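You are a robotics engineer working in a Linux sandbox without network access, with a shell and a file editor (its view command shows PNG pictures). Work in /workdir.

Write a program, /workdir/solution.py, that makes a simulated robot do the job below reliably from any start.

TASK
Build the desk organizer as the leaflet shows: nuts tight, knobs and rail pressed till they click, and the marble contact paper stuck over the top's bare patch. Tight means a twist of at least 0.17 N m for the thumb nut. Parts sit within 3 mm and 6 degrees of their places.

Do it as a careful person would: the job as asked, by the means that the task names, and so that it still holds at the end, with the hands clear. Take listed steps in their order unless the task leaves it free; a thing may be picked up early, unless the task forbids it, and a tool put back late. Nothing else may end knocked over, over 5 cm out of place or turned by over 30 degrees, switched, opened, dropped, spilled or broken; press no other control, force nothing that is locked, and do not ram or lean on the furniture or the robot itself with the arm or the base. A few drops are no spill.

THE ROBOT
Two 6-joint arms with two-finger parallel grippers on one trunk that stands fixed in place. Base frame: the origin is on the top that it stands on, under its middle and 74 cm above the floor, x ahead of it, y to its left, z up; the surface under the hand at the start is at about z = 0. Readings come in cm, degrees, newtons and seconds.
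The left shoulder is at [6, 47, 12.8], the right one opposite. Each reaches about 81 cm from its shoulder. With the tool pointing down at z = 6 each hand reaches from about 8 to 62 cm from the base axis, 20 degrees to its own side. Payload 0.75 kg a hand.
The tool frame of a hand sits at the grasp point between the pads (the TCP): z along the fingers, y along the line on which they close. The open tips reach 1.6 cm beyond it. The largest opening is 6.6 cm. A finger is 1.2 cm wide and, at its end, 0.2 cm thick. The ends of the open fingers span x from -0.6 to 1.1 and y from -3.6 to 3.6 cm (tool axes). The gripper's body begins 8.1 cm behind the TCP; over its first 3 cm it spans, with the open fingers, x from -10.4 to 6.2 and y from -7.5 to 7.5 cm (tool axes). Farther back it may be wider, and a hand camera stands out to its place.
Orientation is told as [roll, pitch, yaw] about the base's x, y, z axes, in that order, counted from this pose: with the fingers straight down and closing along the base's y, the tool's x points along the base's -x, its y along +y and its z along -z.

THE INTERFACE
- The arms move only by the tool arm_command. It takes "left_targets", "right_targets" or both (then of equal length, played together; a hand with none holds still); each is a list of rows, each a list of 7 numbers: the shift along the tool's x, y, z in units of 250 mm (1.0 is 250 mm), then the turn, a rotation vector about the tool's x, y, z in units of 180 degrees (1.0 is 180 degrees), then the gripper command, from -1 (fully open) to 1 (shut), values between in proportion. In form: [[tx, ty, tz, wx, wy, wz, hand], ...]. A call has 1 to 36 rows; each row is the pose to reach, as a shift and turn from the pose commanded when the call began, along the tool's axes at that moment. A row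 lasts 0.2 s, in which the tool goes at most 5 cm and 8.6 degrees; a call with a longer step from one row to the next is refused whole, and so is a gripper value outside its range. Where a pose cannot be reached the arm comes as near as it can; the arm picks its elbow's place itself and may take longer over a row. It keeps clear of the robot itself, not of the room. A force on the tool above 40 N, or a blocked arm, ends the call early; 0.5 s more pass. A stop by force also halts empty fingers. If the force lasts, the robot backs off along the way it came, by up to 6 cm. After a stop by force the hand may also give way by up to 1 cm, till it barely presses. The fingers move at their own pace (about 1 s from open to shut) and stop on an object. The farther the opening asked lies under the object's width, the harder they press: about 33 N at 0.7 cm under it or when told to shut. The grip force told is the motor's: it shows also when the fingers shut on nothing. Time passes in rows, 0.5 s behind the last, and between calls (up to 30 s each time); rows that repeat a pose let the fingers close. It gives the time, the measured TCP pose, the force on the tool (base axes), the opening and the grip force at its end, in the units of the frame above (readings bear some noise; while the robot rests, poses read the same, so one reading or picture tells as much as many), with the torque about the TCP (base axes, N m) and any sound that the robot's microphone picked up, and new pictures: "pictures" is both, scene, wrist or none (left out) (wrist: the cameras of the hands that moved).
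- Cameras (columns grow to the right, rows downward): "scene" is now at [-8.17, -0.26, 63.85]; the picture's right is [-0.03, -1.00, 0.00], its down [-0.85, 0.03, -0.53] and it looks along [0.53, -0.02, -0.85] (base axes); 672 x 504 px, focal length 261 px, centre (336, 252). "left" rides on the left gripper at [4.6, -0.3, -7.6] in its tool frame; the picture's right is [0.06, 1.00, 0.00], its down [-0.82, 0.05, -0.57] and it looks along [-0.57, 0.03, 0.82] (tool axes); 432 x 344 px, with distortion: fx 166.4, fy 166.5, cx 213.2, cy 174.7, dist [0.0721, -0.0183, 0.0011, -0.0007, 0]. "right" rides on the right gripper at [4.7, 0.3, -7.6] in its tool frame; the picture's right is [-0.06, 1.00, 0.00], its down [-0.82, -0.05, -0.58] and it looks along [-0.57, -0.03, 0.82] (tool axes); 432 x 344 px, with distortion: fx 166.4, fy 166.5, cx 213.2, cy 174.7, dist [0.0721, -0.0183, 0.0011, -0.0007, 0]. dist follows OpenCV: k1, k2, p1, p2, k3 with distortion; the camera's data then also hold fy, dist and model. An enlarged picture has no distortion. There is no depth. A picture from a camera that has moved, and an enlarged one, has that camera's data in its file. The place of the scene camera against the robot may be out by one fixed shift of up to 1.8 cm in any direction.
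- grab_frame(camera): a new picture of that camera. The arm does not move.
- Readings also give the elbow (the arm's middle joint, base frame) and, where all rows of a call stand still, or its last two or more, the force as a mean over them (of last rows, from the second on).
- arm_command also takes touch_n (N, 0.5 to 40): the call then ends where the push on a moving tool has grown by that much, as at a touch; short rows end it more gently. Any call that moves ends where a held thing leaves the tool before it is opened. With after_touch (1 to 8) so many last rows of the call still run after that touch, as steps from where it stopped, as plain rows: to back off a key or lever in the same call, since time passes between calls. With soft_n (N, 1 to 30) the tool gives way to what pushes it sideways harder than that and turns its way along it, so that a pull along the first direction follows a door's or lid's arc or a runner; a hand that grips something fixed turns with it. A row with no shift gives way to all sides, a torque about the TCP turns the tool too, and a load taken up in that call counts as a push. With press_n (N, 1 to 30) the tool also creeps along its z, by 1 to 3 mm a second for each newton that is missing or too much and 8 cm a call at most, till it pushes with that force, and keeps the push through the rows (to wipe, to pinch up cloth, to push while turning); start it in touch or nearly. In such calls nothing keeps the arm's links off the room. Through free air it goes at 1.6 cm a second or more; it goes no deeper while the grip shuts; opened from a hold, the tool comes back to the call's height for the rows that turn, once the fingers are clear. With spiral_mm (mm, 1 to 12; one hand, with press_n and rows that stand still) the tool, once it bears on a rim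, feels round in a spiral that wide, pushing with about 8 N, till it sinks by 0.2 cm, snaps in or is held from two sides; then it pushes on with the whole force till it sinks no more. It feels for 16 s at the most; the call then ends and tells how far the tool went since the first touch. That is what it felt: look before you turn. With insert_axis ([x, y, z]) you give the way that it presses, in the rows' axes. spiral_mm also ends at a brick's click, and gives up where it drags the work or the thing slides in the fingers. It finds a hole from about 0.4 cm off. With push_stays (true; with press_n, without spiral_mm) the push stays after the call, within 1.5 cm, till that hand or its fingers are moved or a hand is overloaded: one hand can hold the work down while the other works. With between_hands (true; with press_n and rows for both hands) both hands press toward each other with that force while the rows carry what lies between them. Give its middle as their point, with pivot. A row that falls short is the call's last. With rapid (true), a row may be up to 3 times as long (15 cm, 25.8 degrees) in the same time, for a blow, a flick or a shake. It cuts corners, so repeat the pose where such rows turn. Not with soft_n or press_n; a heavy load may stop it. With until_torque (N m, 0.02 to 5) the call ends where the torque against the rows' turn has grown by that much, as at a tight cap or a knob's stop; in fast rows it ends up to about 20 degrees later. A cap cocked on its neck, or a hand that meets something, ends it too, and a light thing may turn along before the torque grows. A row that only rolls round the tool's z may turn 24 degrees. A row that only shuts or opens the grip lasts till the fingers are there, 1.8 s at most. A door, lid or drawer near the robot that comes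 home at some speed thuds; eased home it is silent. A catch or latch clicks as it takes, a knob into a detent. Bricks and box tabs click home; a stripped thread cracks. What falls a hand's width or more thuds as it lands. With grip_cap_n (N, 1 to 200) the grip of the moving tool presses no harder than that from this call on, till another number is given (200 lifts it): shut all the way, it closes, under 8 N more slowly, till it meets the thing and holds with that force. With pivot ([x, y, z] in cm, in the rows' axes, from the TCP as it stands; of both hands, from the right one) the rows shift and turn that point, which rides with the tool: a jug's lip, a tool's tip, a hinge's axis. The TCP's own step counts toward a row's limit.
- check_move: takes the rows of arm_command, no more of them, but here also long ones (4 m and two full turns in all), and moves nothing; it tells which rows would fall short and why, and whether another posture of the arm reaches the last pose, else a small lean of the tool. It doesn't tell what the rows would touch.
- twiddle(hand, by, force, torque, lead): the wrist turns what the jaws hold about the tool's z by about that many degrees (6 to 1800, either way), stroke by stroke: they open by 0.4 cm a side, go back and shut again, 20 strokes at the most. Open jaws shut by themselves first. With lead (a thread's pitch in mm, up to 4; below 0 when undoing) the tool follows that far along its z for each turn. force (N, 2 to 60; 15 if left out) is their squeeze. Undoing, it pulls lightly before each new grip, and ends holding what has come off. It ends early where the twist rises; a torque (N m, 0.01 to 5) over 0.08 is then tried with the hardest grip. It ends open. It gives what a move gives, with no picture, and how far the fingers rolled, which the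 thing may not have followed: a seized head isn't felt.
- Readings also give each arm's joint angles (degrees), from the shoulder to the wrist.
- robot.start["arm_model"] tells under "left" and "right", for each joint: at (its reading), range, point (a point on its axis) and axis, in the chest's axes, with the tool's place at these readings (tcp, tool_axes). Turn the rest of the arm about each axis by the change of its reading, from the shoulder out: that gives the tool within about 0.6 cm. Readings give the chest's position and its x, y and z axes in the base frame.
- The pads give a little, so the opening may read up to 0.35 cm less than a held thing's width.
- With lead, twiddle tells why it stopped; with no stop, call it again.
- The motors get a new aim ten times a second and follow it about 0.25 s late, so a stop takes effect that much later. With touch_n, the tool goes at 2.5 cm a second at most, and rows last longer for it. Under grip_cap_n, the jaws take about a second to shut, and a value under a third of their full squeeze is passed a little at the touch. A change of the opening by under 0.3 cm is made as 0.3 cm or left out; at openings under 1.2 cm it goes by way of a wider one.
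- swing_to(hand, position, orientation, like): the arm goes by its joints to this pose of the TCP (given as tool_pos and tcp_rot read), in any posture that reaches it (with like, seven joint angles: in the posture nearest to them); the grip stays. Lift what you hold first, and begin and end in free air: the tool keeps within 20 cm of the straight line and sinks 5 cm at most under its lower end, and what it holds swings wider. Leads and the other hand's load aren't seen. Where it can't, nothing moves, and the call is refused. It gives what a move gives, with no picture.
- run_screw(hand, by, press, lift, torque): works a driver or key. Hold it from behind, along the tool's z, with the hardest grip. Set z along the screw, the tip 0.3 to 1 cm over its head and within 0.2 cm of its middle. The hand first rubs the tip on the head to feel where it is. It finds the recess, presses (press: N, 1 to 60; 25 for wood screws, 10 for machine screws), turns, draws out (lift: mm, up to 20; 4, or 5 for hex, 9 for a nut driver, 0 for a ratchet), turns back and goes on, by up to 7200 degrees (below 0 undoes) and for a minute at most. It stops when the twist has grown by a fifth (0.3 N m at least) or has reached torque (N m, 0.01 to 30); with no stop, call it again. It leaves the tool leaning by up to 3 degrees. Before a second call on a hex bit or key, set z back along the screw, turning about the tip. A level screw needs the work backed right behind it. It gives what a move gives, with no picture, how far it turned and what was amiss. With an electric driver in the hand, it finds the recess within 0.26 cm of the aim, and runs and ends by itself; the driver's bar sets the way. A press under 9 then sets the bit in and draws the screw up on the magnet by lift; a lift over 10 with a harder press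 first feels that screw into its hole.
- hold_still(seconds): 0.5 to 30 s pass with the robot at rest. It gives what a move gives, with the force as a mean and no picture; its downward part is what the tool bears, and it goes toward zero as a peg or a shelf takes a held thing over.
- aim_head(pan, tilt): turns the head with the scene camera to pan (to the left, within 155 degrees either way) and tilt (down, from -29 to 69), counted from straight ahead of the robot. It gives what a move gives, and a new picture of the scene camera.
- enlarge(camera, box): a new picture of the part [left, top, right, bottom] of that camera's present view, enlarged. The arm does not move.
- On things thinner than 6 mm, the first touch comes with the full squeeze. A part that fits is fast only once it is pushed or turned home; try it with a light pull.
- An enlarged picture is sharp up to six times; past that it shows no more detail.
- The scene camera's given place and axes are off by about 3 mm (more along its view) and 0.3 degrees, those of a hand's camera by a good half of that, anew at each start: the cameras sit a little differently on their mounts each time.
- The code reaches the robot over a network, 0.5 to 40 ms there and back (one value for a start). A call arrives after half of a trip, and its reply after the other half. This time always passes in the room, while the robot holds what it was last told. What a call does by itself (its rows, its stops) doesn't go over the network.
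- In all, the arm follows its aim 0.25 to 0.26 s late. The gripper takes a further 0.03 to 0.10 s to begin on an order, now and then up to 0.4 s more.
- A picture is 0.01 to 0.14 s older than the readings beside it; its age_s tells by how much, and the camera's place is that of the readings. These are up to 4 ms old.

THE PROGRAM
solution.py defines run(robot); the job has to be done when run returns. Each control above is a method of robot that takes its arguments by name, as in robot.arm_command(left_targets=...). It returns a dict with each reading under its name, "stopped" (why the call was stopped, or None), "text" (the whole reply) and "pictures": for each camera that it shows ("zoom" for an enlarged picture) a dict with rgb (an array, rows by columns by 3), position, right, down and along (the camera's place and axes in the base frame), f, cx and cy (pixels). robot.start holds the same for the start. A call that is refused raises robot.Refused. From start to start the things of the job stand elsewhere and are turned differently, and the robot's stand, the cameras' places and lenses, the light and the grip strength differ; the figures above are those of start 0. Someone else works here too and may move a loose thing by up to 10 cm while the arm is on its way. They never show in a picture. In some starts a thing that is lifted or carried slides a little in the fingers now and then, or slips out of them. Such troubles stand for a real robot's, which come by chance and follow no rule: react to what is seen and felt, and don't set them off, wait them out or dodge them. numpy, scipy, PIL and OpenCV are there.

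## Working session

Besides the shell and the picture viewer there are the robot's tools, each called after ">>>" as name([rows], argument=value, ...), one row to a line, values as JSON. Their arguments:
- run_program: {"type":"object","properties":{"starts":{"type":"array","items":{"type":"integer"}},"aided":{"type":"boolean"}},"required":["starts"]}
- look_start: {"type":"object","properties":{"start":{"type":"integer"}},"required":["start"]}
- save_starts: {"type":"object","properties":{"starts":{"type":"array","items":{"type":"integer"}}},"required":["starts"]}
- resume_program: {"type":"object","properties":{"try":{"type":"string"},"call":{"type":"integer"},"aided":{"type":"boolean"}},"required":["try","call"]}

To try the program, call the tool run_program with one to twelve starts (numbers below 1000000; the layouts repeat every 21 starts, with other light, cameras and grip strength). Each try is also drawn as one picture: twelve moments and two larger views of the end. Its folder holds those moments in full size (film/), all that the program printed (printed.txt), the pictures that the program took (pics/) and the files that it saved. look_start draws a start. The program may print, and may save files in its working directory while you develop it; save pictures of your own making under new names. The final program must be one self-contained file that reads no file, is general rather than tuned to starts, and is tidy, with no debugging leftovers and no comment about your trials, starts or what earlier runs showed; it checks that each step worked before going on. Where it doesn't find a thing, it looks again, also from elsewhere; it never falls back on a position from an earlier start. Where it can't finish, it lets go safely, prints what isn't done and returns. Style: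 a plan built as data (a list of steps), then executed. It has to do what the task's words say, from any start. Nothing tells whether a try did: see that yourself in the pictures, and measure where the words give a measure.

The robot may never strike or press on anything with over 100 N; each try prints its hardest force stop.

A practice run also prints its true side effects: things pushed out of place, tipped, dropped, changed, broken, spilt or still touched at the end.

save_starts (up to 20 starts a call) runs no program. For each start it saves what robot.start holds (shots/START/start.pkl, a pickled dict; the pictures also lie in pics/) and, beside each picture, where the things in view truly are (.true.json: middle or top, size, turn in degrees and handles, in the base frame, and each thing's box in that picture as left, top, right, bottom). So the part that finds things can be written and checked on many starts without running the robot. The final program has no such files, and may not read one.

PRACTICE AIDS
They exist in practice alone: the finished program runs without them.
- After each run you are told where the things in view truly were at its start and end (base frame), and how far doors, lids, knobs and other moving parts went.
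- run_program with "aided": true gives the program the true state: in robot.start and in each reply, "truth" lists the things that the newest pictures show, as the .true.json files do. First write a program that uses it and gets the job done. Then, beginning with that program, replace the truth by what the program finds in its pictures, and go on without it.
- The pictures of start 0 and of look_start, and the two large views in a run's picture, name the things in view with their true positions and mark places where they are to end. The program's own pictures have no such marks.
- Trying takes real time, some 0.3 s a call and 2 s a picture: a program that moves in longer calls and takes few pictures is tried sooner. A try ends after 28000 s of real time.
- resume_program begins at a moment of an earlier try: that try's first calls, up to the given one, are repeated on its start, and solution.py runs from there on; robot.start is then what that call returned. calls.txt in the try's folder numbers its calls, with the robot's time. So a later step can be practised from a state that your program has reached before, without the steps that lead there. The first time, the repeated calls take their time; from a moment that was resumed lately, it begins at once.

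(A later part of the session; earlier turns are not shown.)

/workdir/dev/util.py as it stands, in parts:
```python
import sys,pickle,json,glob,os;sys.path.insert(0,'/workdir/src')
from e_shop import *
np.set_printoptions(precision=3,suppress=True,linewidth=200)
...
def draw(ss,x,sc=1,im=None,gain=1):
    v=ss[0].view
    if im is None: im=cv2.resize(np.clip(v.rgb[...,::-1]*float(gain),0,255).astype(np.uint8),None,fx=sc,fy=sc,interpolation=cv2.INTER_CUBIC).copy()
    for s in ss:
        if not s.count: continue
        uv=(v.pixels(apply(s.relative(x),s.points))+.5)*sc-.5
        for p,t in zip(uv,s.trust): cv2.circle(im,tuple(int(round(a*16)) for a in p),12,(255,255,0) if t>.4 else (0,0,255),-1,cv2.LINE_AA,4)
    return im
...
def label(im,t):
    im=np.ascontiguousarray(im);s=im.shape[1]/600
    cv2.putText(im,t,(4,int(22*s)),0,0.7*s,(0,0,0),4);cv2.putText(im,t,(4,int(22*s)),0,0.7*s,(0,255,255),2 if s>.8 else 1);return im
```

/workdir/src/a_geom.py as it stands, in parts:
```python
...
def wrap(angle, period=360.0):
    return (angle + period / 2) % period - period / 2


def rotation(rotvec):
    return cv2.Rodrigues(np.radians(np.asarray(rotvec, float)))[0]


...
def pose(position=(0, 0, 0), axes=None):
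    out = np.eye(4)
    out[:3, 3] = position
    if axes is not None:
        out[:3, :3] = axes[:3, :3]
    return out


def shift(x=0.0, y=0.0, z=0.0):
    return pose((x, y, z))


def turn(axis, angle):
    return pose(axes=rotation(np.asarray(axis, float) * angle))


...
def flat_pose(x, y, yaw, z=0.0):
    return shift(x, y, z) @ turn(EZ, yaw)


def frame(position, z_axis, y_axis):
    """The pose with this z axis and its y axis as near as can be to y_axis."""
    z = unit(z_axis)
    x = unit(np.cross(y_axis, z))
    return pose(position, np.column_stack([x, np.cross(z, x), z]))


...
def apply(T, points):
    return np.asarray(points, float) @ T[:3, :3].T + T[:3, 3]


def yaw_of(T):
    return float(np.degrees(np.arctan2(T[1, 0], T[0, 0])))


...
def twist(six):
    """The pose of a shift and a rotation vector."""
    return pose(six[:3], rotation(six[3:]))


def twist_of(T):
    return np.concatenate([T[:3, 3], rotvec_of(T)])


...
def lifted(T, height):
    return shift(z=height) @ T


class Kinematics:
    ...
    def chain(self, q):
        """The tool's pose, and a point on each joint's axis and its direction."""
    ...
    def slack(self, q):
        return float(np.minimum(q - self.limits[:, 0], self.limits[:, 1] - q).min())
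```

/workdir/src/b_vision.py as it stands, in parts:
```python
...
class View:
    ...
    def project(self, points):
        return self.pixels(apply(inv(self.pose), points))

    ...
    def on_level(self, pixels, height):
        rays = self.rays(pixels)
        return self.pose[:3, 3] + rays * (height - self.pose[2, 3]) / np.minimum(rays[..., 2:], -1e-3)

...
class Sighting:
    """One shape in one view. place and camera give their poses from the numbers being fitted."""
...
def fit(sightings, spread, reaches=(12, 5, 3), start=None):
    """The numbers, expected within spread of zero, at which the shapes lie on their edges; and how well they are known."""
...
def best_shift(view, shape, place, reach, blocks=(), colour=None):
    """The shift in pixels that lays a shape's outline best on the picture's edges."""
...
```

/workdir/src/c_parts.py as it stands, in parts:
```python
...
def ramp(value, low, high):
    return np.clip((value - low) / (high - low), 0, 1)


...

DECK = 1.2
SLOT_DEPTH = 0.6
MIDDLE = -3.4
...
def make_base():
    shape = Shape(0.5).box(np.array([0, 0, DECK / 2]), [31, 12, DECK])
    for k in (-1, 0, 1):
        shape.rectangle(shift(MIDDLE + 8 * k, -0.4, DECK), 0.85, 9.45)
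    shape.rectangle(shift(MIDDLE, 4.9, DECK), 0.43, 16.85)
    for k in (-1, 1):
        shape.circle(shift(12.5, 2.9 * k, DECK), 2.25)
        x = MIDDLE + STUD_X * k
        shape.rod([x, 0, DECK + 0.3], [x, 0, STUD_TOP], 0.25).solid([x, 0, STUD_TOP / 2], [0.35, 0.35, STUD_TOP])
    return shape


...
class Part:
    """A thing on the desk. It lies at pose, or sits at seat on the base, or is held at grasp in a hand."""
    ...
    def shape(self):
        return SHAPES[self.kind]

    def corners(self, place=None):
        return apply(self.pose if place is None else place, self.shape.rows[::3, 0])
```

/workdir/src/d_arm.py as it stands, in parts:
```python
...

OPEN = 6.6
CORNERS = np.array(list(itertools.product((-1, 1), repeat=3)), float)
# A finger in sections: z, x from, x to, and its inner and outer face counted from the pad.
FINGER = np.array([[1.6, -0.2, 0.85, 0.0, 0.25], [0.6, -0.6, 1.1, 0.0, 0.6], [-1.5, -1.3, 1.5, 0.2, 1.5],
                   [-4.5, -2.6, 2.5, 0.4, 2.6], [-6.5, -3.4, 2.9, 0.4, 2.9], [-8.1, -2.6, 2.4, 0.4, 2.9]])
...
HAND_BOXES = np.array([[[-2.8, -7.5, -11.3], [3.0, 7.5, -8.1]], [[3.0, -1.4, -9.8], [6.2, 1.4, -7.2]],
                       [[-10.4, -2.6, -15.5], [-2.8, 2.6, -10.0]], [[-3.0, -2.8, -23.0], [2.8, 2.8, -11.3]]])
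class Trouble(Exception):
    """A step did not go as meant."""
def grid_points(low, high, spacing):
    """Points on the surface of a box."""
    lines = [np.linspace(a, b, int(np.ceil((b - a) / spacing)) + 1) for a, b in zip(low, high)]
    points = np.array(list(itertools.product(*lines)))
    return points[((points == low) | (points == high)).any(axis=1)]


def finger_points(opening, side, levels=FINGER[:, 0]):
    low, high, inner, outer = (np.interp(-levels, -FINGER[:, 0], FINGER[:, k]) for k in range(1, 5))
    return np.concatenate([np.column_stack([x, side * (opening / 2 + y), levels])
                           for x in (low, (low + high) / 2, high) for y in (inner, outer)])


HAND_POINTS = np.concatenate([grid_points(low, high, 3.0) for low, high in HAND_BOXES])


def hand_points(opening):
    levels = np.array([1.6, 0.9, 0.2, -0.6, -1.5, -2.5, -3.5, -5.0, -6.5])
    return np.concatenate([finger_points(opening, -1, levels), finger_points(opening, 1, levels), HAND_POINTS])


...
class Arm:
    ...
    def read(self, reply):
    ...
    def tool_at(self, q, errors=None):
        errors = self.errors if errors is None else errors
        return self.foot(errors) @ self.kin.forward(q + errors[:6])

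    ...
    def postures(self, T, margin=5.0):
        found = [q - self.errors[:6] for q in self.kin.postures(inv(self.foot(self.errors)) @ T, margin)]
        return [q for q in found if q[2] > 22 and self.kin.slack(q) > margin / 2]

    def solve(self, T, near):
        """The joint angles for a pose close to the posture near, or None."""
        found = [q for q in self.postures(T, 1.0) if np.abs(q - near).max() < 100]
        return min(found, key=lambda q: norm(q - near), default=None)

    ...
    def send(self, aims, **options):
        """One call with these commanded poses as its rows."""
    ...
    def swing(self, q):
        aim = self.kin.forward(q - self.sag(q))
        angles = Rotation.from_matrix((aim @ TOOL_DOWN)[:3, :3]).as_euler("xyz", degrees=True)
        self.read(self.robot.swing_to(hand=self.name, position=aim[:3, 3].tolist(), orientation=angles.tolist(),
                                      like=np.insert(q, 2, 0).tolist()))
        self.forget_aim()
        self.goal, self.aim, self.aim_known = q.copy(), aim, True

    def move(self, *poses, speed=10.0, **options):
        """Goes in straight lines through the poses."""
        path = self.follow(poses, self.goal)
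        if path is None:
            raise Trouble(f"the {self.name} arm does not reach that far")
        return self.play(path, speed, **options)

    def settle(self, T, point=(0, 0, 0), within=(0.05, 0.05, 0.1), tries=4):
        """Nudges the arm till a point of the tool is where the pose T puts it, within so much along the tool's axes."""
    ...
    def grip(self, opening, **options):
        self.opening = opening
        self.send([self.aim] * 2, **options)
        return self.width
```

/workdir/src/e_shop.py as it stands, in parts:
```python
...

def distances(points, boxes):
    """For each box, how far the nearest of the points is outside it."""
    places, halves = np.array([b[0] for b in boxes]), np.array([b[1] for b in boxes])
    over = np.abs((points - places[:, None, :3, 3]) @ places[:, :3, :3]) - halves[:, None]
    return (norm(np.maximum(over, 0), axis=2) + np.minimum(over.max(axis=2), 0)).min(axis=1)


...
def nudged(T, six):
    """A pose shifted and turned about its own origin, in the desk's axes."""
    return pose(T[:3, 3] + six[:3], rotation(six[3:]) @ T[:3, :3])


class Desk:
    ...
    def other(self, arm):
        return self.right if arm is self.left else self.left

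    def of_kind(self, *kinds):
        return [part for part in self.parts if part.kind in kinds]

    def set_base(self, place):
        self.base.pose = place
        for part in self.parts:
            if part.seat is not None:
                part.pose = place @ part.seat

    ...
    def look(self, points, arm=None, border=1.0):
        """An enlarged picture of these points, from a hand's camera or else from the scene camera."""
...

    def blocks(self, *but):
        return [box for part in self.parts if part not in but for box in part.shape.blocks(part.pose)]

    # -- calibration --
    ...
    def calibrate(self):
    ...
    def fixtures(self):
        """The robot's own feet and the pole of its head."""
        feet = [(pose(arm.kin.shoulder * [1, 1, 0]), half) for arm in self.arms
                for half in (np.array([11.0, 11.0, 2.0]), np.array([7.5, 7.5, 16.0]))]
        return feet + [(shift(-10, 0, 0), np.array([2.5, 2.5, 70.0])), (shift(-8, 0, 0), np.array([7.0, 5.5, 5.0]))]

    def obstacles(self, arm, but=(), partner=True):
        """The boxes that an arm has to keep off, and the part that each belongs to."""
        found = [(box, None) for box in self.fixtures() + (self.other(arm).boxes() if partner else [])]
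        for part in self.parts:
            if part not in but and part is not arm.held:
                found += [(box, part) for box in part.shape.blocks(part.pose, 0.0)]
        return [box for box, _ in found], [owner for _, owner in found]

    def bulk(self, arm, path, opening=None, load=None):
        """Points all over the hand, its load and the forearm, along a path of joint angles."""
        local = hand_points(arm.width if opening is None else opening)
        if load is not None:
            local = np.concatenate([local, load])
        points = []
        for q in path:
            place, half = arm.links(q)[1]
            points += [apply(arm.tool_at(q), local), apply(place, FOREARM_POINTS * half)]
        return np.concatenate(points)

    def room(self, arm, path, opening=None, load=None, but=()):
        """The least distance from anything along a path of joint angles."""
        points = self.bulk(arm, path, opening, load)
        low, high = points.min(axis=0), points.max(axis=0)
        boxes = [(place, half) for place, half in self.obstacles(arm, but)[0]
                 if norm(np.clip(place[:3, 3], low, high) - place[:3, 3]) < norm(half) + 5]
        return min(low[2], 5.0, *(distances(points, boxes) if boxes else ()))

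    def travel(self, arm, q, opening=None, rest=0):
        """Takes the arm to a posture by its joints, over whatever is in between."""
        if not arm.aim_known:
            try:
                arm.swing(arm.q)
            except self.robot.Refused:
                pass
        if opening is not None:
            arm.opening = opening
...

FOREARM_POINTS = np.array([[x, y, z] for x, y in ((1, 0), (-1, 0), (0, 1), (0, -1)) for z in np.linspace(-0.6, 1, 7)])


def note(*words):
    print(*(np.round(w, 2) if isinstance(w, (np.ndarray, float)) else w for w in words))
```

View /workdir/m1.png

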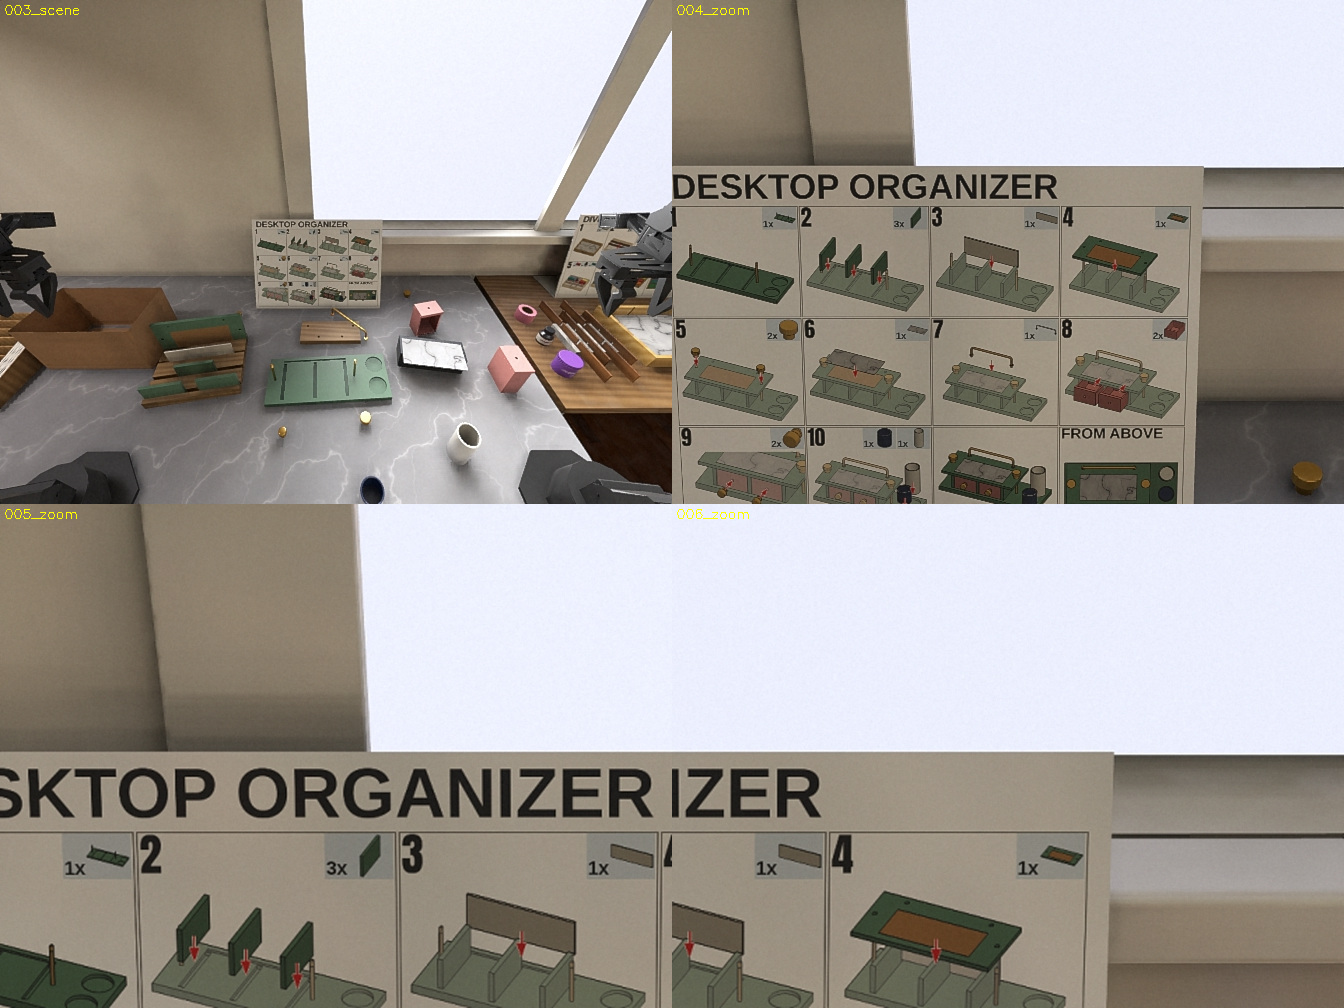

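View /workdir/m2.png

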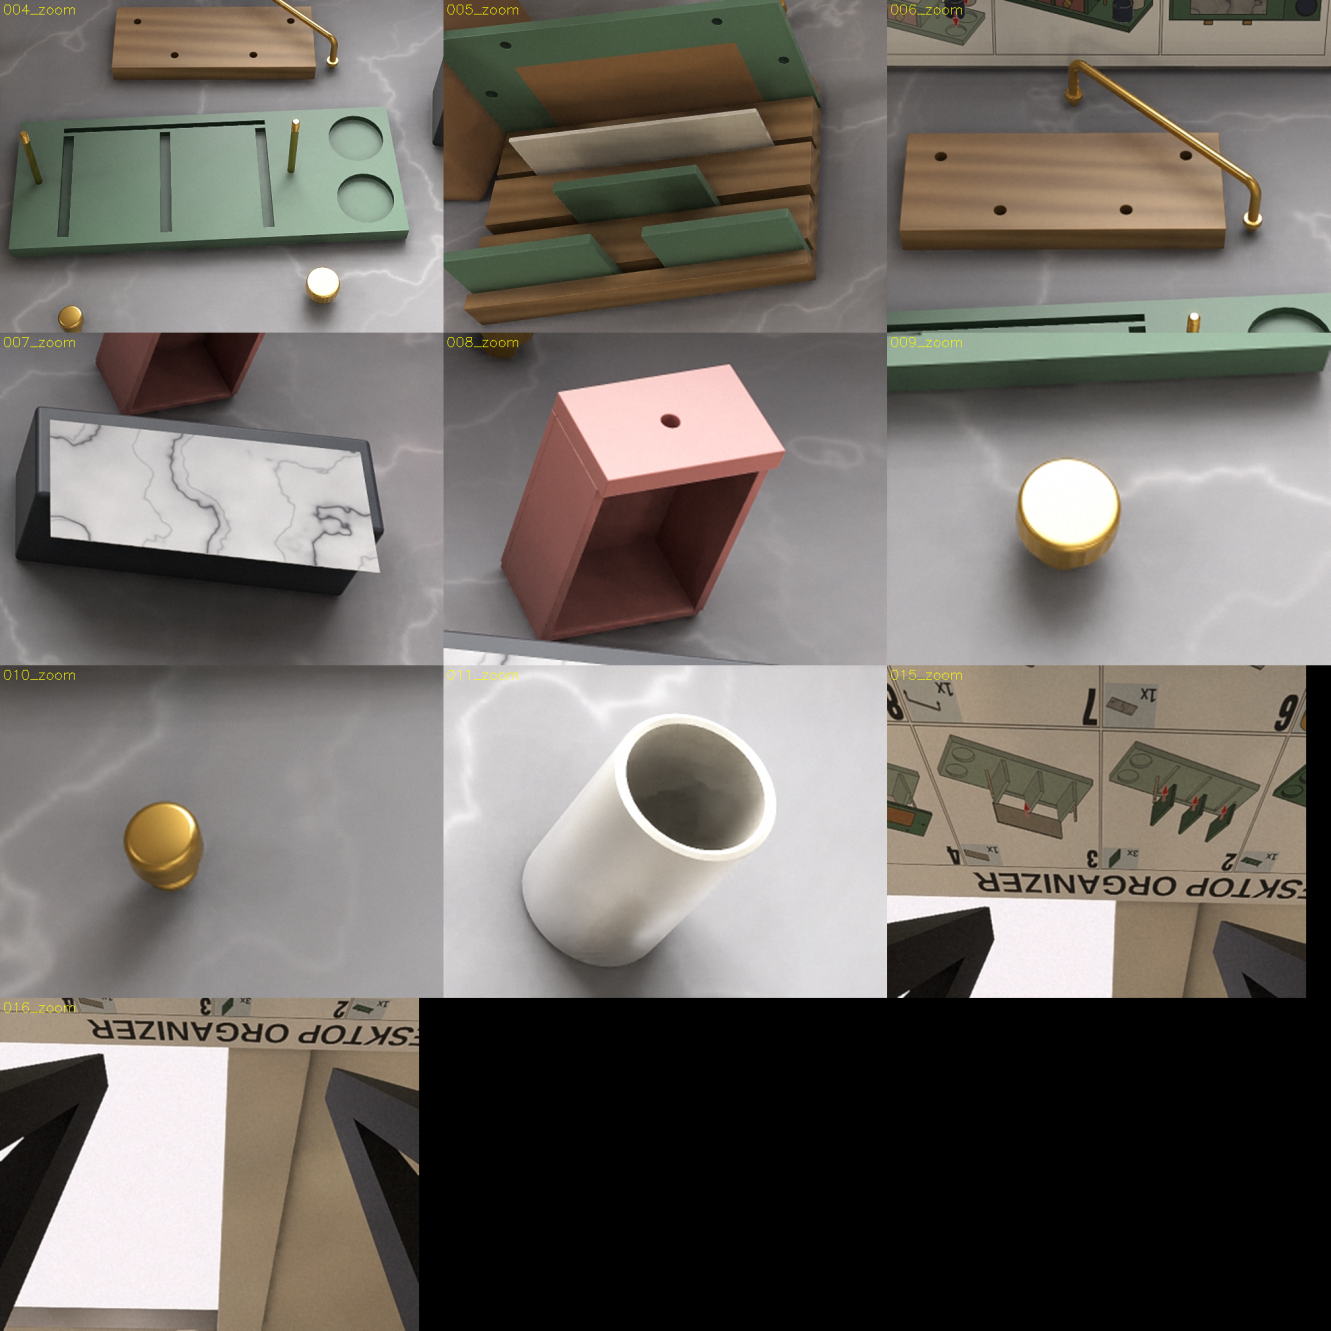

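```bash
cd /workdir; python3 - <<'E'
import re
p='src/c_parts.py'; s=open(p).read()
s=s.replace("shift(MIDDLE, 4.9, DECK), 0.43, 16.85)","shift(MIDDLE, 4.9, DECK), 16.85, 0.43)")
open(p,'w').write(s)
p='src/e_shop.py'; s=open(p).read()
s=s.replace("[(shift(-10, 0, 0), np.array([2.5, 2.5, 70.0])), (shift(-8, 0, 0), np.array([7.0, 5.5, 5.0]))]","[(np.eye(4), np.array([2.5, 2.5, 70.0])), (np.eye(4), np.array([5.5, 5.5, 4.0]))]")
open(p,'w').write(s)
E
mkdir -p cache
cat > dev/boot.py <<'E'
import sys,pickle,os,time,traceback
sys.path.insert(0,'/workdir/dev')
from util import *
import e_shop
START=int(os.getcwd().split('start')[-1].split('_')[0]) if 'start' in os.getcwd() else -1
KIND={'organizer base':'base','short upright':'upright','back panel':'back','top panel':'top','little drawer':'drawer','tall cup':'tall cup','short cup':'short cup','marble contact paper':'paper','thumb nut':'nut','drawer knob':'knob','brass rail':'rail'}
class Proxy:
    def __init__(s,robot,n=0):
        s.r=robot;s.start=robot.start;s.Refused=robot.Refused;s.n=n;s.truth=robot.start.get('truth');s.f=open('log.txt','a');s.t=0
    def __getattr__(s,name):
        def call(**k):
            brief={a:(len(b) if 'targets' in a else np.round(b,1).tolist() if isinstance(b,list) else b) for a,b in k.items()}
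            try: r=getattr(s.r,name)(**k)
            except s.Refused as e:
                s.f.write(f'   REFUSED {name} {brief} {e}\n');s.f.flush();raise
            s.n+=1;s.last=r;s.t=r.get('time_s',s.t)
            if r.get('truth'): s.truth=r['truth']
            extra=[l for l in r['text'].splitlines() if not l.startswith(('left_','right_','chest','head pan','time_s')) and 'pics/' not in l] if name!='enlarge' else ''
            s.f.write(f"{s.n} t{s.t} {name} {brief} {r['stopped'] or ''} {' | '.join(extra)[:400]}\n");s.f.flush()
            return r
        return call
def from_truth(desk,truth):
    for t in truth:
        k=KIND.get(t['name'])
        if not k: continue
        x,y,z=t['centre'];yaw=t['yaw'];foot=t['foot_top_z'][0]
        P=flat_pose(x,y,yaw,z if k in('upright','back','top','paper') else 4.85 if k=='drawer' else foot)
        if k=='top': desk.parts.append(Part('rack',flat_pose(x,y,yaw)));P=P@turn(EX,90)
        if k=='paper': desk.parts.append(Part('stand',P@shift(0,1.7,-6)))
        desk.parts.append(Part(k,P))
        if k=='base': desk.base=desk.parts[-1]
def save(desk,name):
    r=desk.robot
    for o in (desk,*desk.arms): o.robot=None
    pickle.dump((r.n,desk),open(name+'.pkl','wb'))
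    for o in (desk,*desk.arms): o.robot=r
    print('saved',name,'call',r.n,'t',r.t)
def load(robot,fn):
    n,desk=pickle.load(open(fn,'rb'));r=Proxy(robot,n)
    for o in (desk,*desk.arms): o.robot=r
    return desk
def boot(robot,cached=True):
    robot=Proxy(robot);desk=Desk(robot)
    for a in desk.arms: a.swing(Arm.REST)
    desk.scene=robot.aim_head(pan=0,tilt=55)['pictures']['scene']
    from_truth(desk,robot.truth)
    fn=f'/workdir/cache/cal{START}.pkl'
    if cached and os.path.exists(fn):
        desk.left.errors,desk.right.errors,desk.scene_errors=pickle.load(open(fn,'rb'))
        for a in desk.arms: a.tool=a.tool_at(a.q)
    else:
        keep=[p.pose.copy() for p in desk.parts]
        desk.calibrate()
        print('base',desk.base.pose[:2,3],yaw_of(desk.base.pose),'true',keep[0][:2,3],yaw_of(keep[0]))
        for p,k in zip(desk.parts[1:],keep[1:]): p.pose=k
        pickle.dump((desk.left.errors,desk.right.errors,desk.scene_errors),open(fn,'wb'))
    return desk
def truth(desk,*kinds,rel=True):
    tr=desk.robot.grab_frame(camera='scene')['truth']
    B=[t for t in tr if t['name']=='organizer base'];B=flat_pose(*B[0]['centre'][:2],B[0]['yaw']) if B and rel else np.eye(4)
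    for t in tr:
        if KIND.get(t['name']) in kinds: print('  TRUE',KIND[t['name']],np.round(apply(inv(B),t['centre']),2),'yaw',round(wrap(t['yaw']-yaw_of(B))),'tilt',t['tilt'],t['foot_top_z'])
E
cat > solution.py <<'E'
import sys;sys.path.insert(0,'/workdir/dev')
from boot import *
def run(robot):
    t=time.process_time()
    desk=boot(robot,False)
    print('cpu',time.process_time()-t,'t',desk.robot.t)
E
```

```text
(no output)
```

>>> run_program(starts=[0,13], aided=true)

```text
start 0: the program ran to its end; ended at 61 s after 32 calls; force stops 0; side effects: none; picture: runs/007_start0/film.png
truly, at the start (base frame, cm): organizer base middle [32.0, 0.7, 4.2], turned -87.0 degrees; short upright middle [27.4, 40.1, 3.6], turned -81.0 degrees; short upright middle [29.4, 27.7, 3.6], turned -81.0 degrees; short upright middle [32.9, 34.6, 3.6], turned -81.0 degrees; back panel middle [37.5, 35.4, 3.6], turned -81.0 degrees; top panel middle [42.0, 36.1, 6.6], turned -81.0 degrees; little drawer middle [48.3, -28.7, 4.9], turned 103.0 degrees; little drawer middle [32.0, -45.2, 4.9], turned -179.0 degrees; tall cup middle [16.0, -27.1, 4.5], turned -104.0 degrees; short cup middle [8.9, -7.8, 2.3], turned -84.0 degrees; marble contact paper middle [35.8, -26.8, 6.0], turned -98.0 degrees; thumb nut middle [22.2, -8.1, 1.1], turned 173.0 degrees; thumb nut middle [63.0, -26.9, 1.1], turned 103.0 degrees; drawer knob middle [53.0, 30.0, 1.3], turned 25.0 degrees; drawer knob middle [19.3, 10.4, 1.3], turned 72.0 degrees; brass rail middle [49.3, -5.3, 2.1], turned 46.0 degrees
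truly, at the end (base frame, cm): organizer base middle [32.0, 0.7, 4.2], turned -87.0 degrees; short upright middle [27.4, 40.1, 3.6], turned -81.0 degrees; short upright middle [29.4, 27.7, 3.6], turned -81.0 degrees; short upright middle [32.9, 34.6, 3.6], turned -81.0 degrees; back panel middle [37.5, 35.4, 3.6], turned -81.0 degrees; top panel middle [42.0, 36.1, 6.6], turned -81.0 degrees; little drawer middle [48.3, -28.7, 4.9], turned 103.0 degrees; little drawer middle [32.0, -45.2, 4.9], turned -179.0 degrees; tall cup middle [16.0, -27.1, 4.5], turned -104.0 degrees; short cup middle [8.9, -7.8, 2.3], turned -84.0 degrees; marble contact paper middle [35.8, -26.8, 6.0], turned -98.0 degrees; thumb nut middle [22.2, -8.1, 1.1], turned 173.0 degrees; thumb nut middle [63.0, -26.9, 1.1], turned 103.0 degrees; drawer knob middle [53.0, 30.0, 1.3], turned 25.0 degrees; drawer knob middle [19.3, 10.4, 1.3], turned 72.0 degrees; brass rail middle [49.3, -5.3, 2.1], turned 46.0 degrees
cal left 0.99 [0.4 0.5 0.3]
cal left 1.0 [0.4 0.6 0.9 0.6]
cal left 1.0 [0.4 0.8 0.9 0.7 1.6]
cal left 1.0 [0.4 1.4 0.7 1.7 1.5 2.6]
cal left 0.98 [0.4 1.7 1.  2.1 1.1 2.6 1.5]
cal left 1.0 [0.4 1.9 1.1 2.  1.  2.6 1.5 0.8]
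cal right 1.0 [0.5 1.9 1.1 2.  0.9 2.6 1.5 0.8 0.3 0.4]
cal right 1.0 [0.4 2.  1.1 2.1 0.9 2.6 1.5 0.7 0.9 1.1 1.5]
cal right 1.0 [0.5 1.9 1.1 2.  0.9 2.6 1.5 0.7 1.9 2.  3.6 4.6]
cal right 1.0 [0.5 2.  1.1 2.1 0.9 2.6 1.5 0.7 1.6 1.6 2.5 6.8 1.1]
cal right 1.0 [0.5 1.9 1.1 2.  0.9 2.6 1.5 0.7 2.  2.3 2.7 6.6 1.2 2. ]
cal right 1.0 [0.5 1.9 1.1 2.  0.9 2.6 1.5 0.7 2.6 2.1 1.9 7.5 1.1 2.1 1.6]
errors [ 0.16  0.25 -0.38  0.37 -0.87 -1.04 -0.14 -0.18 -0.46 -0.05 -0.02  0.13  0.28  0.36 -0.13  0.01 -0.07] [ 0.97  0.65 -0.11 -4.67  0.56  2.92  0.08  0.25 -0.43 -0.1  -0.17 -0.13  0.1  -0.09 -0.05 -0.03 -0.02] [ 1.12 -1.33 -0.72 -0.16  0.17 -0.32]
base [32.219  0.345] -87.12508322281688 true [32.   0.7] -87.0
cpu 4.397282083 t 60.6

start 13: the program ran to its end; ended at 58 s after 32 calls; force stops 0; side effects: none; picture: runs/007_start13/film.png
truly, at the start (base frame, cm): organizer base middle [28.0, 1.7, 4.2], turned -90.0 degrees; short upright middle [32.2, 39.8, 3.6], turned -98.0 degrees; short upright middle [30.5, 27.3, 3.6], turned -98.0 degrees; short upright middle [35.9, 32.9, 3.6], turned -98.0 degrees; back panel middle [40.5, 32.3, 3.6], turned -98.0 degrees; top panel middle [45.0, 31.7, 6.6], turned -98.0 degrees; little drawer middle [37.7, -43.3, 4.9], turned 107.0 degrees; little drawer middle [57.5, -21.6, 4.9], turned -156.0 degrees; tall cup middle [18.9, -28.2, 4.5], turned -131.0 degrees; short cup middle [23.2, -45.0, 2.3], turned 3.0 degrees; marble contact paper middle [39.4, -28.7, 6.0], turned -81.0 degrees; thumb nut middle [27.4, -17.7, 1.1], turned -162.0 degrees; thumb nut middle [21.1, -35.9, 1.1], turned 21.0 degrees; drawer knob middle [44.6, -9.1, 1.3], turned -157.0 degrees; drawer knob middle [43.2, -13.7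, 1.3], turned 177.0 degrees; brass rail middle [46.8, 0.6, 2.1], turned -115.0 degrees
truly, at the end (base frame, cm): organizer base middle [28.0, 1.7, 4.2], turned -90.0 degrees; short upright middle [32.2, 39.8, 3.6], turned -98.0 degrees; short upright middle [30.5, 27.3, 3.6], turned -98.0 degrees; short upright middle [35.9, 32.9, 3.6], turned -98.0 degrees; back panel middle [40.5, 32.3, 3.6], turned -98.0 degrees; top panel middle [45.0, 31.7, 6.6], turned -98.0 degrees; little drawer middle [37.7, -43.3, 4.9], turned 107.0 degrees; little drawer middle [57.5, -21.6, 4.9], turned -156.0 degrees; tall cup middle [18.9, -28.2, 4.5], turned -131.0 degrees; short cup middle [23.2, -45.0, 2.3], turned 3.0 degrees; marble contact paper middle [39.4, -28.7, 6.0], turned -81.0 degrees; thumb nut middle [27.4, -17.7, 1.1], turned -162.0 degrees; thumb nut middle [21.1, -35.9, 1.1], turned 21.0 degrees; drawer knob middle [44.6, -9.1, 1.3], turned -157.0 degrees; drawer knob middle [43.2, -13.7, 1.3], turned 177.0 degrees; brass rail middle [46.8, 0.6, 2.1], turned -115.0 degrees
cal left 1.0 [0.9 0.3 0.1]
cal left 1.0 [0.8 0.4 1.8 0.8]
cal left 0.99 [0.8 0.6 1.8 0.8 0.6]
cal left 0.98 [0.8 0.7 1.7 0.8 0.4 0.5]
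cal left 1.0 [0.8 1.  1.9 0.9 0.6 0.8 1. ]
cal left 0.99 [0.8 1.3 1.9 0.6 0.9 0.7 1.1 0.8]
cal right 1.0 [0.8 1.4 1.9 0.6 0.9 0.7 1.1 0.9 0.3 0.2]
cal right 1.0 [0.8 1.4 1.9 0.6 0.9 0.7 1.  0.9 0.6 0.5 0.8]
cal right 1.0 [0.8 1.4 1.9 0.6 0.9 0.7 1.  0.9 0.6 1.1 1.3 0.8]
cal right 1.0 [0.8 1.4 1.9 0.6 0.9 0.7 1.  0.9 1.1 2.2 1.8 0.8 2. ]
cal right 0.99 [0.8 1.4 1.9 0.6 0.9 0.7 1.  0.9 1.5 2.2 1.6 0.9 2.5 1.6]
cal right 1.0 [0.8 1.4 1.9 0.6 0.9 0.7 1.  0.9 1.5 2.2 1.5 0.9 2.9 1.6 1.1]
errors [-0.18  0.03  0.04  0.79  1.36  0.99  0.03 -0.1  -0.36 -0.03  0.    0.23 -0.31  0.03 -0.01  0.15  0.04] [ 1.12  0.28  0.24 -3.56  0.6  -2.19 -0.09  0.12 -0.36 -0.03 -0.04  0.16  0.14  0.26 -0.02 -0.05  0.01] [ 1.18 -0.4  -0.58 -0.21  0.38  0.05]
base [27.577  1.527] -90.07901134040245 true [28.   1.7] -90.0
cpu 4.400315282 t 58.4
```

```bash
cd /workdir; python3 - <<'E'
p='src/d_arm.py'; s=open(p).read()
s=s.replace('''HAND_POINTS = np.concatenate([grid_points(low, high, 3.0) for low, high in HAND_BOXES])


def hand_points(opening):
    levels = np.array([1.6, 0.9, 0.2, -0.6, -1.5, -2.5, -3.5, -5.0, -6.5])
    return np.concatenate([finger_points(opening, -1, levels), finger_points(opening, 1, levels), HAND_POINTS])
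''','''HAND_POINTS = np.concatenate([grid_points(low, high, 1.9) for low, high in HAND_BOXES])


def hand_points(opening):
    """Points all over the hand, and the room that each of them needs."""
    levels = np.array([1.6, 1.1, 0.6, 0.0, -0.7, -1.5, -2.4, -3.4, -4.5, -5.5, -6.5])
    fingers = np.concatenate([finger_points(opening, side, levels) for side in (-1, 1)])
    return np.concatenate([fingers, HAND_POINTS]), np.append(0.05 * (1.6 - fingers[:, 2]), [0.8] * len(HAND_POINTS))
''')
s=s.replace("OPEN = 6.6\n","OPEN = 6.6\nPAD = np.array([0.3, 0.0, 0.8])\nTIP = np.array([0.35, 0.0, 1.6])\n")
open(p,'w').write(s)
p='src/e_shop.py'; s=open(p).read()
s=s.replace('''def distances(points, boxes):''','''def distances(points, boxes, radii=0.0):''')
s=s.replace("np.minimum(over.max(axis=2), 0)).min(axis=1)","np.minimum(over.max(axis=2), 0) - radii).min(axis=1)")
a=s.index("    def bulk(self"); b=s.index("    def travel(self")
s=s[:a]+'''    def room(self, arm, path, opening=None, load=None, but=(), partner=True):
        """The least distance of the hand, its load and the forearm from anything, along a path of joint angles."""
        local, radii = hand_points(arm.width if opening is None else opening)
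        if load is not None:
            local, radii = np.concatenate([local, load]), np.append(radii, np.zeros(len(load)))
        radii, least = np.append(radii, [3.8] * 12), 5.0
        boxes = self.obstacles(arm, but, partner)
        for q in path:
            tool, elbow = arm.tool_at(q), arm.kin.chain(q)[1][2]
            spine = np.concatenate([np.linspace(elbow, apply(tool, [0, 0, -20]), 12), apply(tool, [[0, 0, -11], [0, 0, -3]])])
            points = np.concatenate([apply(tool, local), spine[:12]])
            spans = [4] * 12 + [12, 8 if load is None else 4 + norm(load, axis=1).max()]
            near = [box for box, apart in zip(boxes, distances(spine, boxes, spans)) if apart < least]
            least = min(least, (points[:, 2] - radii).min(), *(distances(points, near, radii) if near else ()))
        return least

'''+s[b:]
a=s.index("    def obstacles(self"); b=s.index("    def room(self")
s=s[:a]+'''    def obstacles(self, arm, but=(), partner=True):
        """The boxes that an arm has to keep off."""
        return self.fixtures() + (self.other(arm).boxes() if partner else []) + self.blocks(arm.held, *but, margin=0.0)

'''+s[b:]
s=s.replace('''    def blocks(self, *but):
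        return [box for part in self.parts if part not in but for box in part.shape.blocks(part.pose)]
''','''    def blocks(self, *but, margin=0.1):
        return [box for part in self.parts if part not in but for box in part.shape.blocks(part.pose, margin)]

    def measure(self, views, parts, doubt=0.3):
        """Corrects the poses of parts, which may be out by doubt cm. Tells for each how much of its outline was found."""
        sightings, spread, places, start = [], [], [], np.zeros(6 * len(parts))
        for k, part in enumerate(parts):
            own = slice(6 * k, 6 * k + 6)
            holder = next((arm for arm in self.arms if arm.held is part), None)
            if holder:
                pad = holder.tool @ pose(PAD)
                places.append(lambda x, own=own, pad=pad, rest=inv(pad) @ part.pose: pad @ twist(x[own]) @ rest)
                spread += [0.2, 0.05, 0.2, 1.0, 4.0, 1.0]
            else:
                places.append(lambda x, own=own, level=part.levelled(): nudged(level, x[own]))
                spread += [2 * doubt, 2 * doubt, 0.06, 0.15, 0.15, 3.0]
                if doubt > 0.5:
                    view, middle = views[0], part.corners().mean(axis=0)
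                    reach = doubt * view.f / norm(middle - view.pose[:3, 3])
                    slid = best_shift(view, part.shape, part.pose, reach, self.blocks(part), COLOURS.get(part.kind))
                    start[6 * k:6 * k + 3] = view.on_level(view.project(middle) + slid, middle[2]) - middle
            riders = [other for other in self.parts if other.seat is not None] if part is self.base else []
            sightings.append([Sighting(view, p.shape, lambda x, f=places[-1], seat=inv(part.pose) @ p.pose: f(x) @ seat,
                                       None, self.blocks(p), COLOURS.get(p.kind))
                              for view in views for p in [part] + [r for r in riders if r.kind in ("upright", "back")]])
        scale = views[0].f / norm(parts[0].corners().mean(axis=0) - views[0].pose[:3, 3])
        reaches = np.geomspace(np.clip(min(doubt, 0.3) * scale, 5, 24), 3, 3).round()
        x, _ = fit(sum(sightings, []), spread, reaches, start)
        SHOW(sum(sightings, []), x)
        supports = [sum(s.support * s.count for s in group) / (sum(s.count for s in group) + 3) for group in sightings]
        for k, (part, place, support) in enumerate(zip(parts, places, supports)):
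            note('  measure', part.kind, support, sum(s.count for s in sightings[k]), x[6 * k:6 * k + 6])
            if support > 0.55:
                self.put(part, place(x))
        return supports

    def put(self, part, place):
        """Notes that a part is at this pose."""
        part.pose = place
        if part is self.base:
            self.set_base(place)
        elif part.seat is not None:
            part.seat = inv(self.base.pose) @ place
        for arm in self.arms:
            if arm.held is part:
                part.grasp = inv(arm.tool) @ place
''')
s=s.replace('''FOREARM_POINTS = np.array([[x, y, z] for x, y in ((1, 0), (-1, 0), (0, 1), (0, -1)) for z in np.linspace(-0.6, 1, 7)])


''','''def SHOW(sightings, x):
    pass


''')
open(p,'w').write(s)
p='src/c_parts.py'; s=open(p).read()
s=s.replace('''DECK = 1.2''','''COLOURS = {"base": green, "upright": green, "top": green}

DECK = 1.2''')
s=s.replace('''    def corners(self, place=None):''','''    def levelled(self):
        """The pose without the small tilts and lifts that measuring leaves."""
        return self.pose

    def corners(self, place=None):''')
open(p,'w').write(s)
E
cat > src/f_plan.py <<'E'
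from e_shop import *


# ----------------------------------------------------------------------------
# Ways to hold each part, and the choice among them.
# ----------------------------------------------------------------------------

@dataclass(eq=False)
class Hold:
    tool: np.ndarray
    width: float
    opening: float
    cost: float


def fan(point, inward, closing, width, play, leans, cost=0.0):
    """Holds with the pads at a point of a part, leaning about the line on which they close."""
    return [Hold(frame(point, rotation(lean * closing) @ inward, side * closing) @ pose(-PAD), width,
                 min(width + play, OPEN), cost + (lean / 45) ** 2) for lean in leans for side in (-1, 1)]


def spins(count):
    return [turn(EZ, 360 * k / count) for k in range(count)]


LEANS = range(-60, 61, 15)
HOLDS = {
    "upright": [h for x in (-2.5, 0, 2.5) for h in fan([x, 0, 1.5], -EZ, EY, 0.8, 1.4, LEANS, 0.3 * abs(x))],
    "back": [h for x in (-4, 0, 4) for h in fan([x, 0, 1.5], -EZ, EY, 0.4, 1.2, LEANS, 0.1 * abs(x))],
    "top": [h for x in (-4, 0, 4) for h in fan([x, 4.6, 0], -EY, EZ, 0.8, 0.8, LEANS, 0.1 * abs(x))],
    "nut": fan([0, 0, 1.5], -EZ, EY, 2.45, 1.6, range(0, 61, 15)),
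    "knob": fan([0, 0, 2.1], -EZ, EY, 1.75, 1.6, range(0, 61, 15)),
    "rail": [h for x in (-4, 0, 4) for h in fan([x, 0, 3.8], -EZ, EY, 0.6, 1.6, LEANS, 0.2 * abs(x))],
    "tall cup": fan([0, 0, 7.6], -EZ, EY, 4.4, 1.2, range(0, 61, 15)),
    "short cup": fan([0, 0, 3.3], -EZ, EY, 4.4, 1.2, range(0, 61, 15)),
    "drawer": fan([0, 0, 4.2], -EZ, EY, 4.7, 1.8, LEANS)
    + [h for x in (-3.3, 3.3) for h in fan([x, 0.6, 1.0], -EY, EX, 0.4, 1.4, (20, 30, 40))],
}
ALIKE = {"upright": spins(2), "back": spins(2), "rail": spins(2), "nut": spins(24), "knob": spins(24),
         "tall cup": spins(24), "short cup": spins(24)}


@dataclass(eq=False)
class Stop:
    """An arm with a part at the place where it takes or leaves it. The part comes or goes by way."""
    arm: Arm
    hold: Hold
    place: np.ndarray
    way: np.ndarray
    q: np.ndarray
    cost: float

    @property
    def tool(self):
        return self.place @ self.hold.tool


def strain(arm, q):
    """How awkward a posture is: near a limit, stretched out, with a straight or twisted wrist."""
    return float(ramp(arm.kin.slack(q), 25, 0) + 1.5 * ramp(q[2], 50, 20) + 2 * ramp(abs(q[4]), 25, 5)
                 + (q[3] / 130) ** 2 + (q[5] / 250) ** 2 + 0.5 * (q[4] < 0))


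def best_stop(desk, arm, part, hold, places, way, limit=9.0):
    """The easiest way for an arm to have a part in this hold at one of the places, or None."""
    options = [(strain(arm, q), q, place @ spin) for place in places for spin in ALIKE.get(part.kind, spins(1))
               for q in arm.postures(place @ spin @ hold.tool)]
    best = None
    for cost, q, place in sorted(options, key=lambda option: option[0]):
        if cost >= limit:
            break
        T = place @ hold.tool
        path = [q] + [arm.solve(near, q) for near in (pose(way) @ T, T @ shift(z=-4), pose(way / 2) @ T)]
        if any(p is None or np.abs(p - q).max() > 50 for p in path):
            continue
        room = desk.room(arm, path[:1], hold.opening, but=[part], partner=False)
        if room > 0.1:
            room = min(room, desk.room(arm, path[1:], hold.opening, but=[part], partner=False))
        cost += 2 * ramp(room, 0.9, 0.1)
        if room > 0.1 and cost < limit:
            best, limit = Stop(arm, hold, place, way, q, cost), cost - 0.1
    return best


def best_leg(desk, part, start, end, limit=9.0):
    """The easiest pair of stops that takes a part from start to end, each given as (places, way)."""
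    best = None
    for hold in sorted(HOLDS[part.kind], key=lambda hold: hold.cost):
        for arm in desk.arms:
            leave = best_stop(desk, arm, part, hold, *end, limit - hold.cost)
            take = leave and best_stop(desk, arm, part, hold, *start, limit - hold.cost - leave.cost)
            if take:
                best, limit = (take, leave), hold.cost + take.cost + leave.cost - 0.1
    return best
E
cat > src/g_skills.py <<'E'
from f_plan import *


def approach(desk, arm, T, near, **options):
    q = arm.solve(T, near)
    if q is None:
        raise Trouble(f"the {arm.name} arm does not reach that far")
    desk.travel(arm, q, rest=1, **options)


def pick(desk, part, stop):
    arm, hold = stop.arm, stop.hold
    tool = inv(part.pose) @ stop.tool
    approach(desk, arm, stop.tool @ shift(z=-4), stop.q, opening=min(hold.opening + 1.5, OPEN))
    if desk.measure([desk.look(part.corners(), arm, 1.5)], [part], 1.0)[0] < 0.55:
        raise Trouble(f"the {part.kind} is not where it was")
    T = part.pose @ tool
    arm.opening = hold.opening
    arm.move(T @ shift(z=-3), T, speed=6)
    arm.settle(T, PAD, (0.12, 0.08, 0.15), 2)
    before = arm.tool
    width = arm.grip(0.0)
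    note('  gripped', part.kind, width, twist_of(inv(T) @ before), twist_of(inv(T) @ arm.tool))
    if abs(width - hold.width + 0.15) > 0.3:
        arm.grip(hold.opening)
        arm.move(T @ shift(z=-4))
        raise Trouble(f"the fingers missed the {part.kind}")
    part.grasp = twist(twist_of(inv(arm.tool) @ T) * [1, 0, 1, 0, 1, 0]) @ inv(hold.tool)
    part.seat, arm.held = None, part
    arm.move(pose(stop.way) @ T, speed=6)
E
sed -i 's/^from e_shop import \*/from g_skills import */' dev/util.py
cat >> dev/boot.py <<'E'
COUNT=[0]
def show(ss,x):
    os.makedirs('fits',exist_ok=True)
    vs=[]
    for s in ss:
        if not any(s.view is v for v in vs): vs.append(s.view)
    for v in vs:
        COUNT[0]+=1;cv2.imwrite(f'fits/{COUNT[0]:03d}.jpg',label(draw([s for s in ss if s.view is v],x,1.5 if v.size[0]<500 else 1),str(COUNT[0])))
e_shop.SHOW=show
E
cat > solution.py <<'E'
import sys;sys.path.insert(0,'/workdir/dev')
from boot import *
def ins(desk,part,seat,mode):
    t=time.process_time()
    leg=best_leg(desk,part,([part.pose],3*EZ),([desk.base.pose@seat],3*EZ))
    take,leave=leg;arm=take.arm
    note('leg',arm.name,take.hold.cost,take.cost,leave.cost,take.q,leave.q,time.process_time()-t)
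    seat=inv(desk.base.pose)@leave.place
    pick(desk,part,take)
    goal=lambda h:lifted(desk.base.pose@seat,h)@inv(part.grasp)
    approach(desk,arm,goal(7),leave.q)
    desk.measure([desk.look(desk.base.corners(),arm)],[desk.base,part])
    arm.move(goal(1.5))
    desk.measure([desk.look(desk.base.corners(),arm)],[desk.base,part])
    foot=apply(part.grasp,[0,0,-2.8])
    arm.move(goal(.9));arm.settle(goal(.9),foot,(.04,.04,.1))
    off=lambda:twist_of(inv(desk.base.pose@seat)@part.pose)
    note('  above',off())
    ax=(arm.tool[:3,:3].T@-EZ).tolist()
    if mode==0:
        arm.move(goal(-.1),speed=2);note('  down',off())
        r=arm.send([arm.aim]*5,press_n=10,insert_axis=ax)
    else: r=arm.send([arm.aim]*2,press_n=10,spiral_mm=3,insert_axis=ax)
    note('  pressed',off(),r['stopped'])
    desk.measure([desk.look(desk.base.corners(),arm)],[desk.base,part])
    note('  seen',off())
    arm.grip(leave.hold.opening);arm.held=None;part.seat=seat;desk.set_base(desk.base.pose)
    arm.move(arm.tool@shift(z=-4))
    truth(desk,part.kind)
def run(robot):
    desk=boot(robot)
    ups=sorted(desk.of_kind('upright'),key=lambda p:p.pose[0,3])
    for k,p in zip((1,0,-1),ups): ins(desk,p,flat_pose(MIDDLE+8*k,-.4,90,DECK-SLOT_DEPTH+2.8),START==13)
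    ins(desk,desk.of_kind('back')[0],flat_pose(MIDDLE,4.9,0,DECK-SLOT_DEPTH+2.8),START==13)
    desk.travel(desk.left,Arm.REST)
    truth(desk,'upright','back')
    save(desk,'walls')
E
```

```text
(no output)
```

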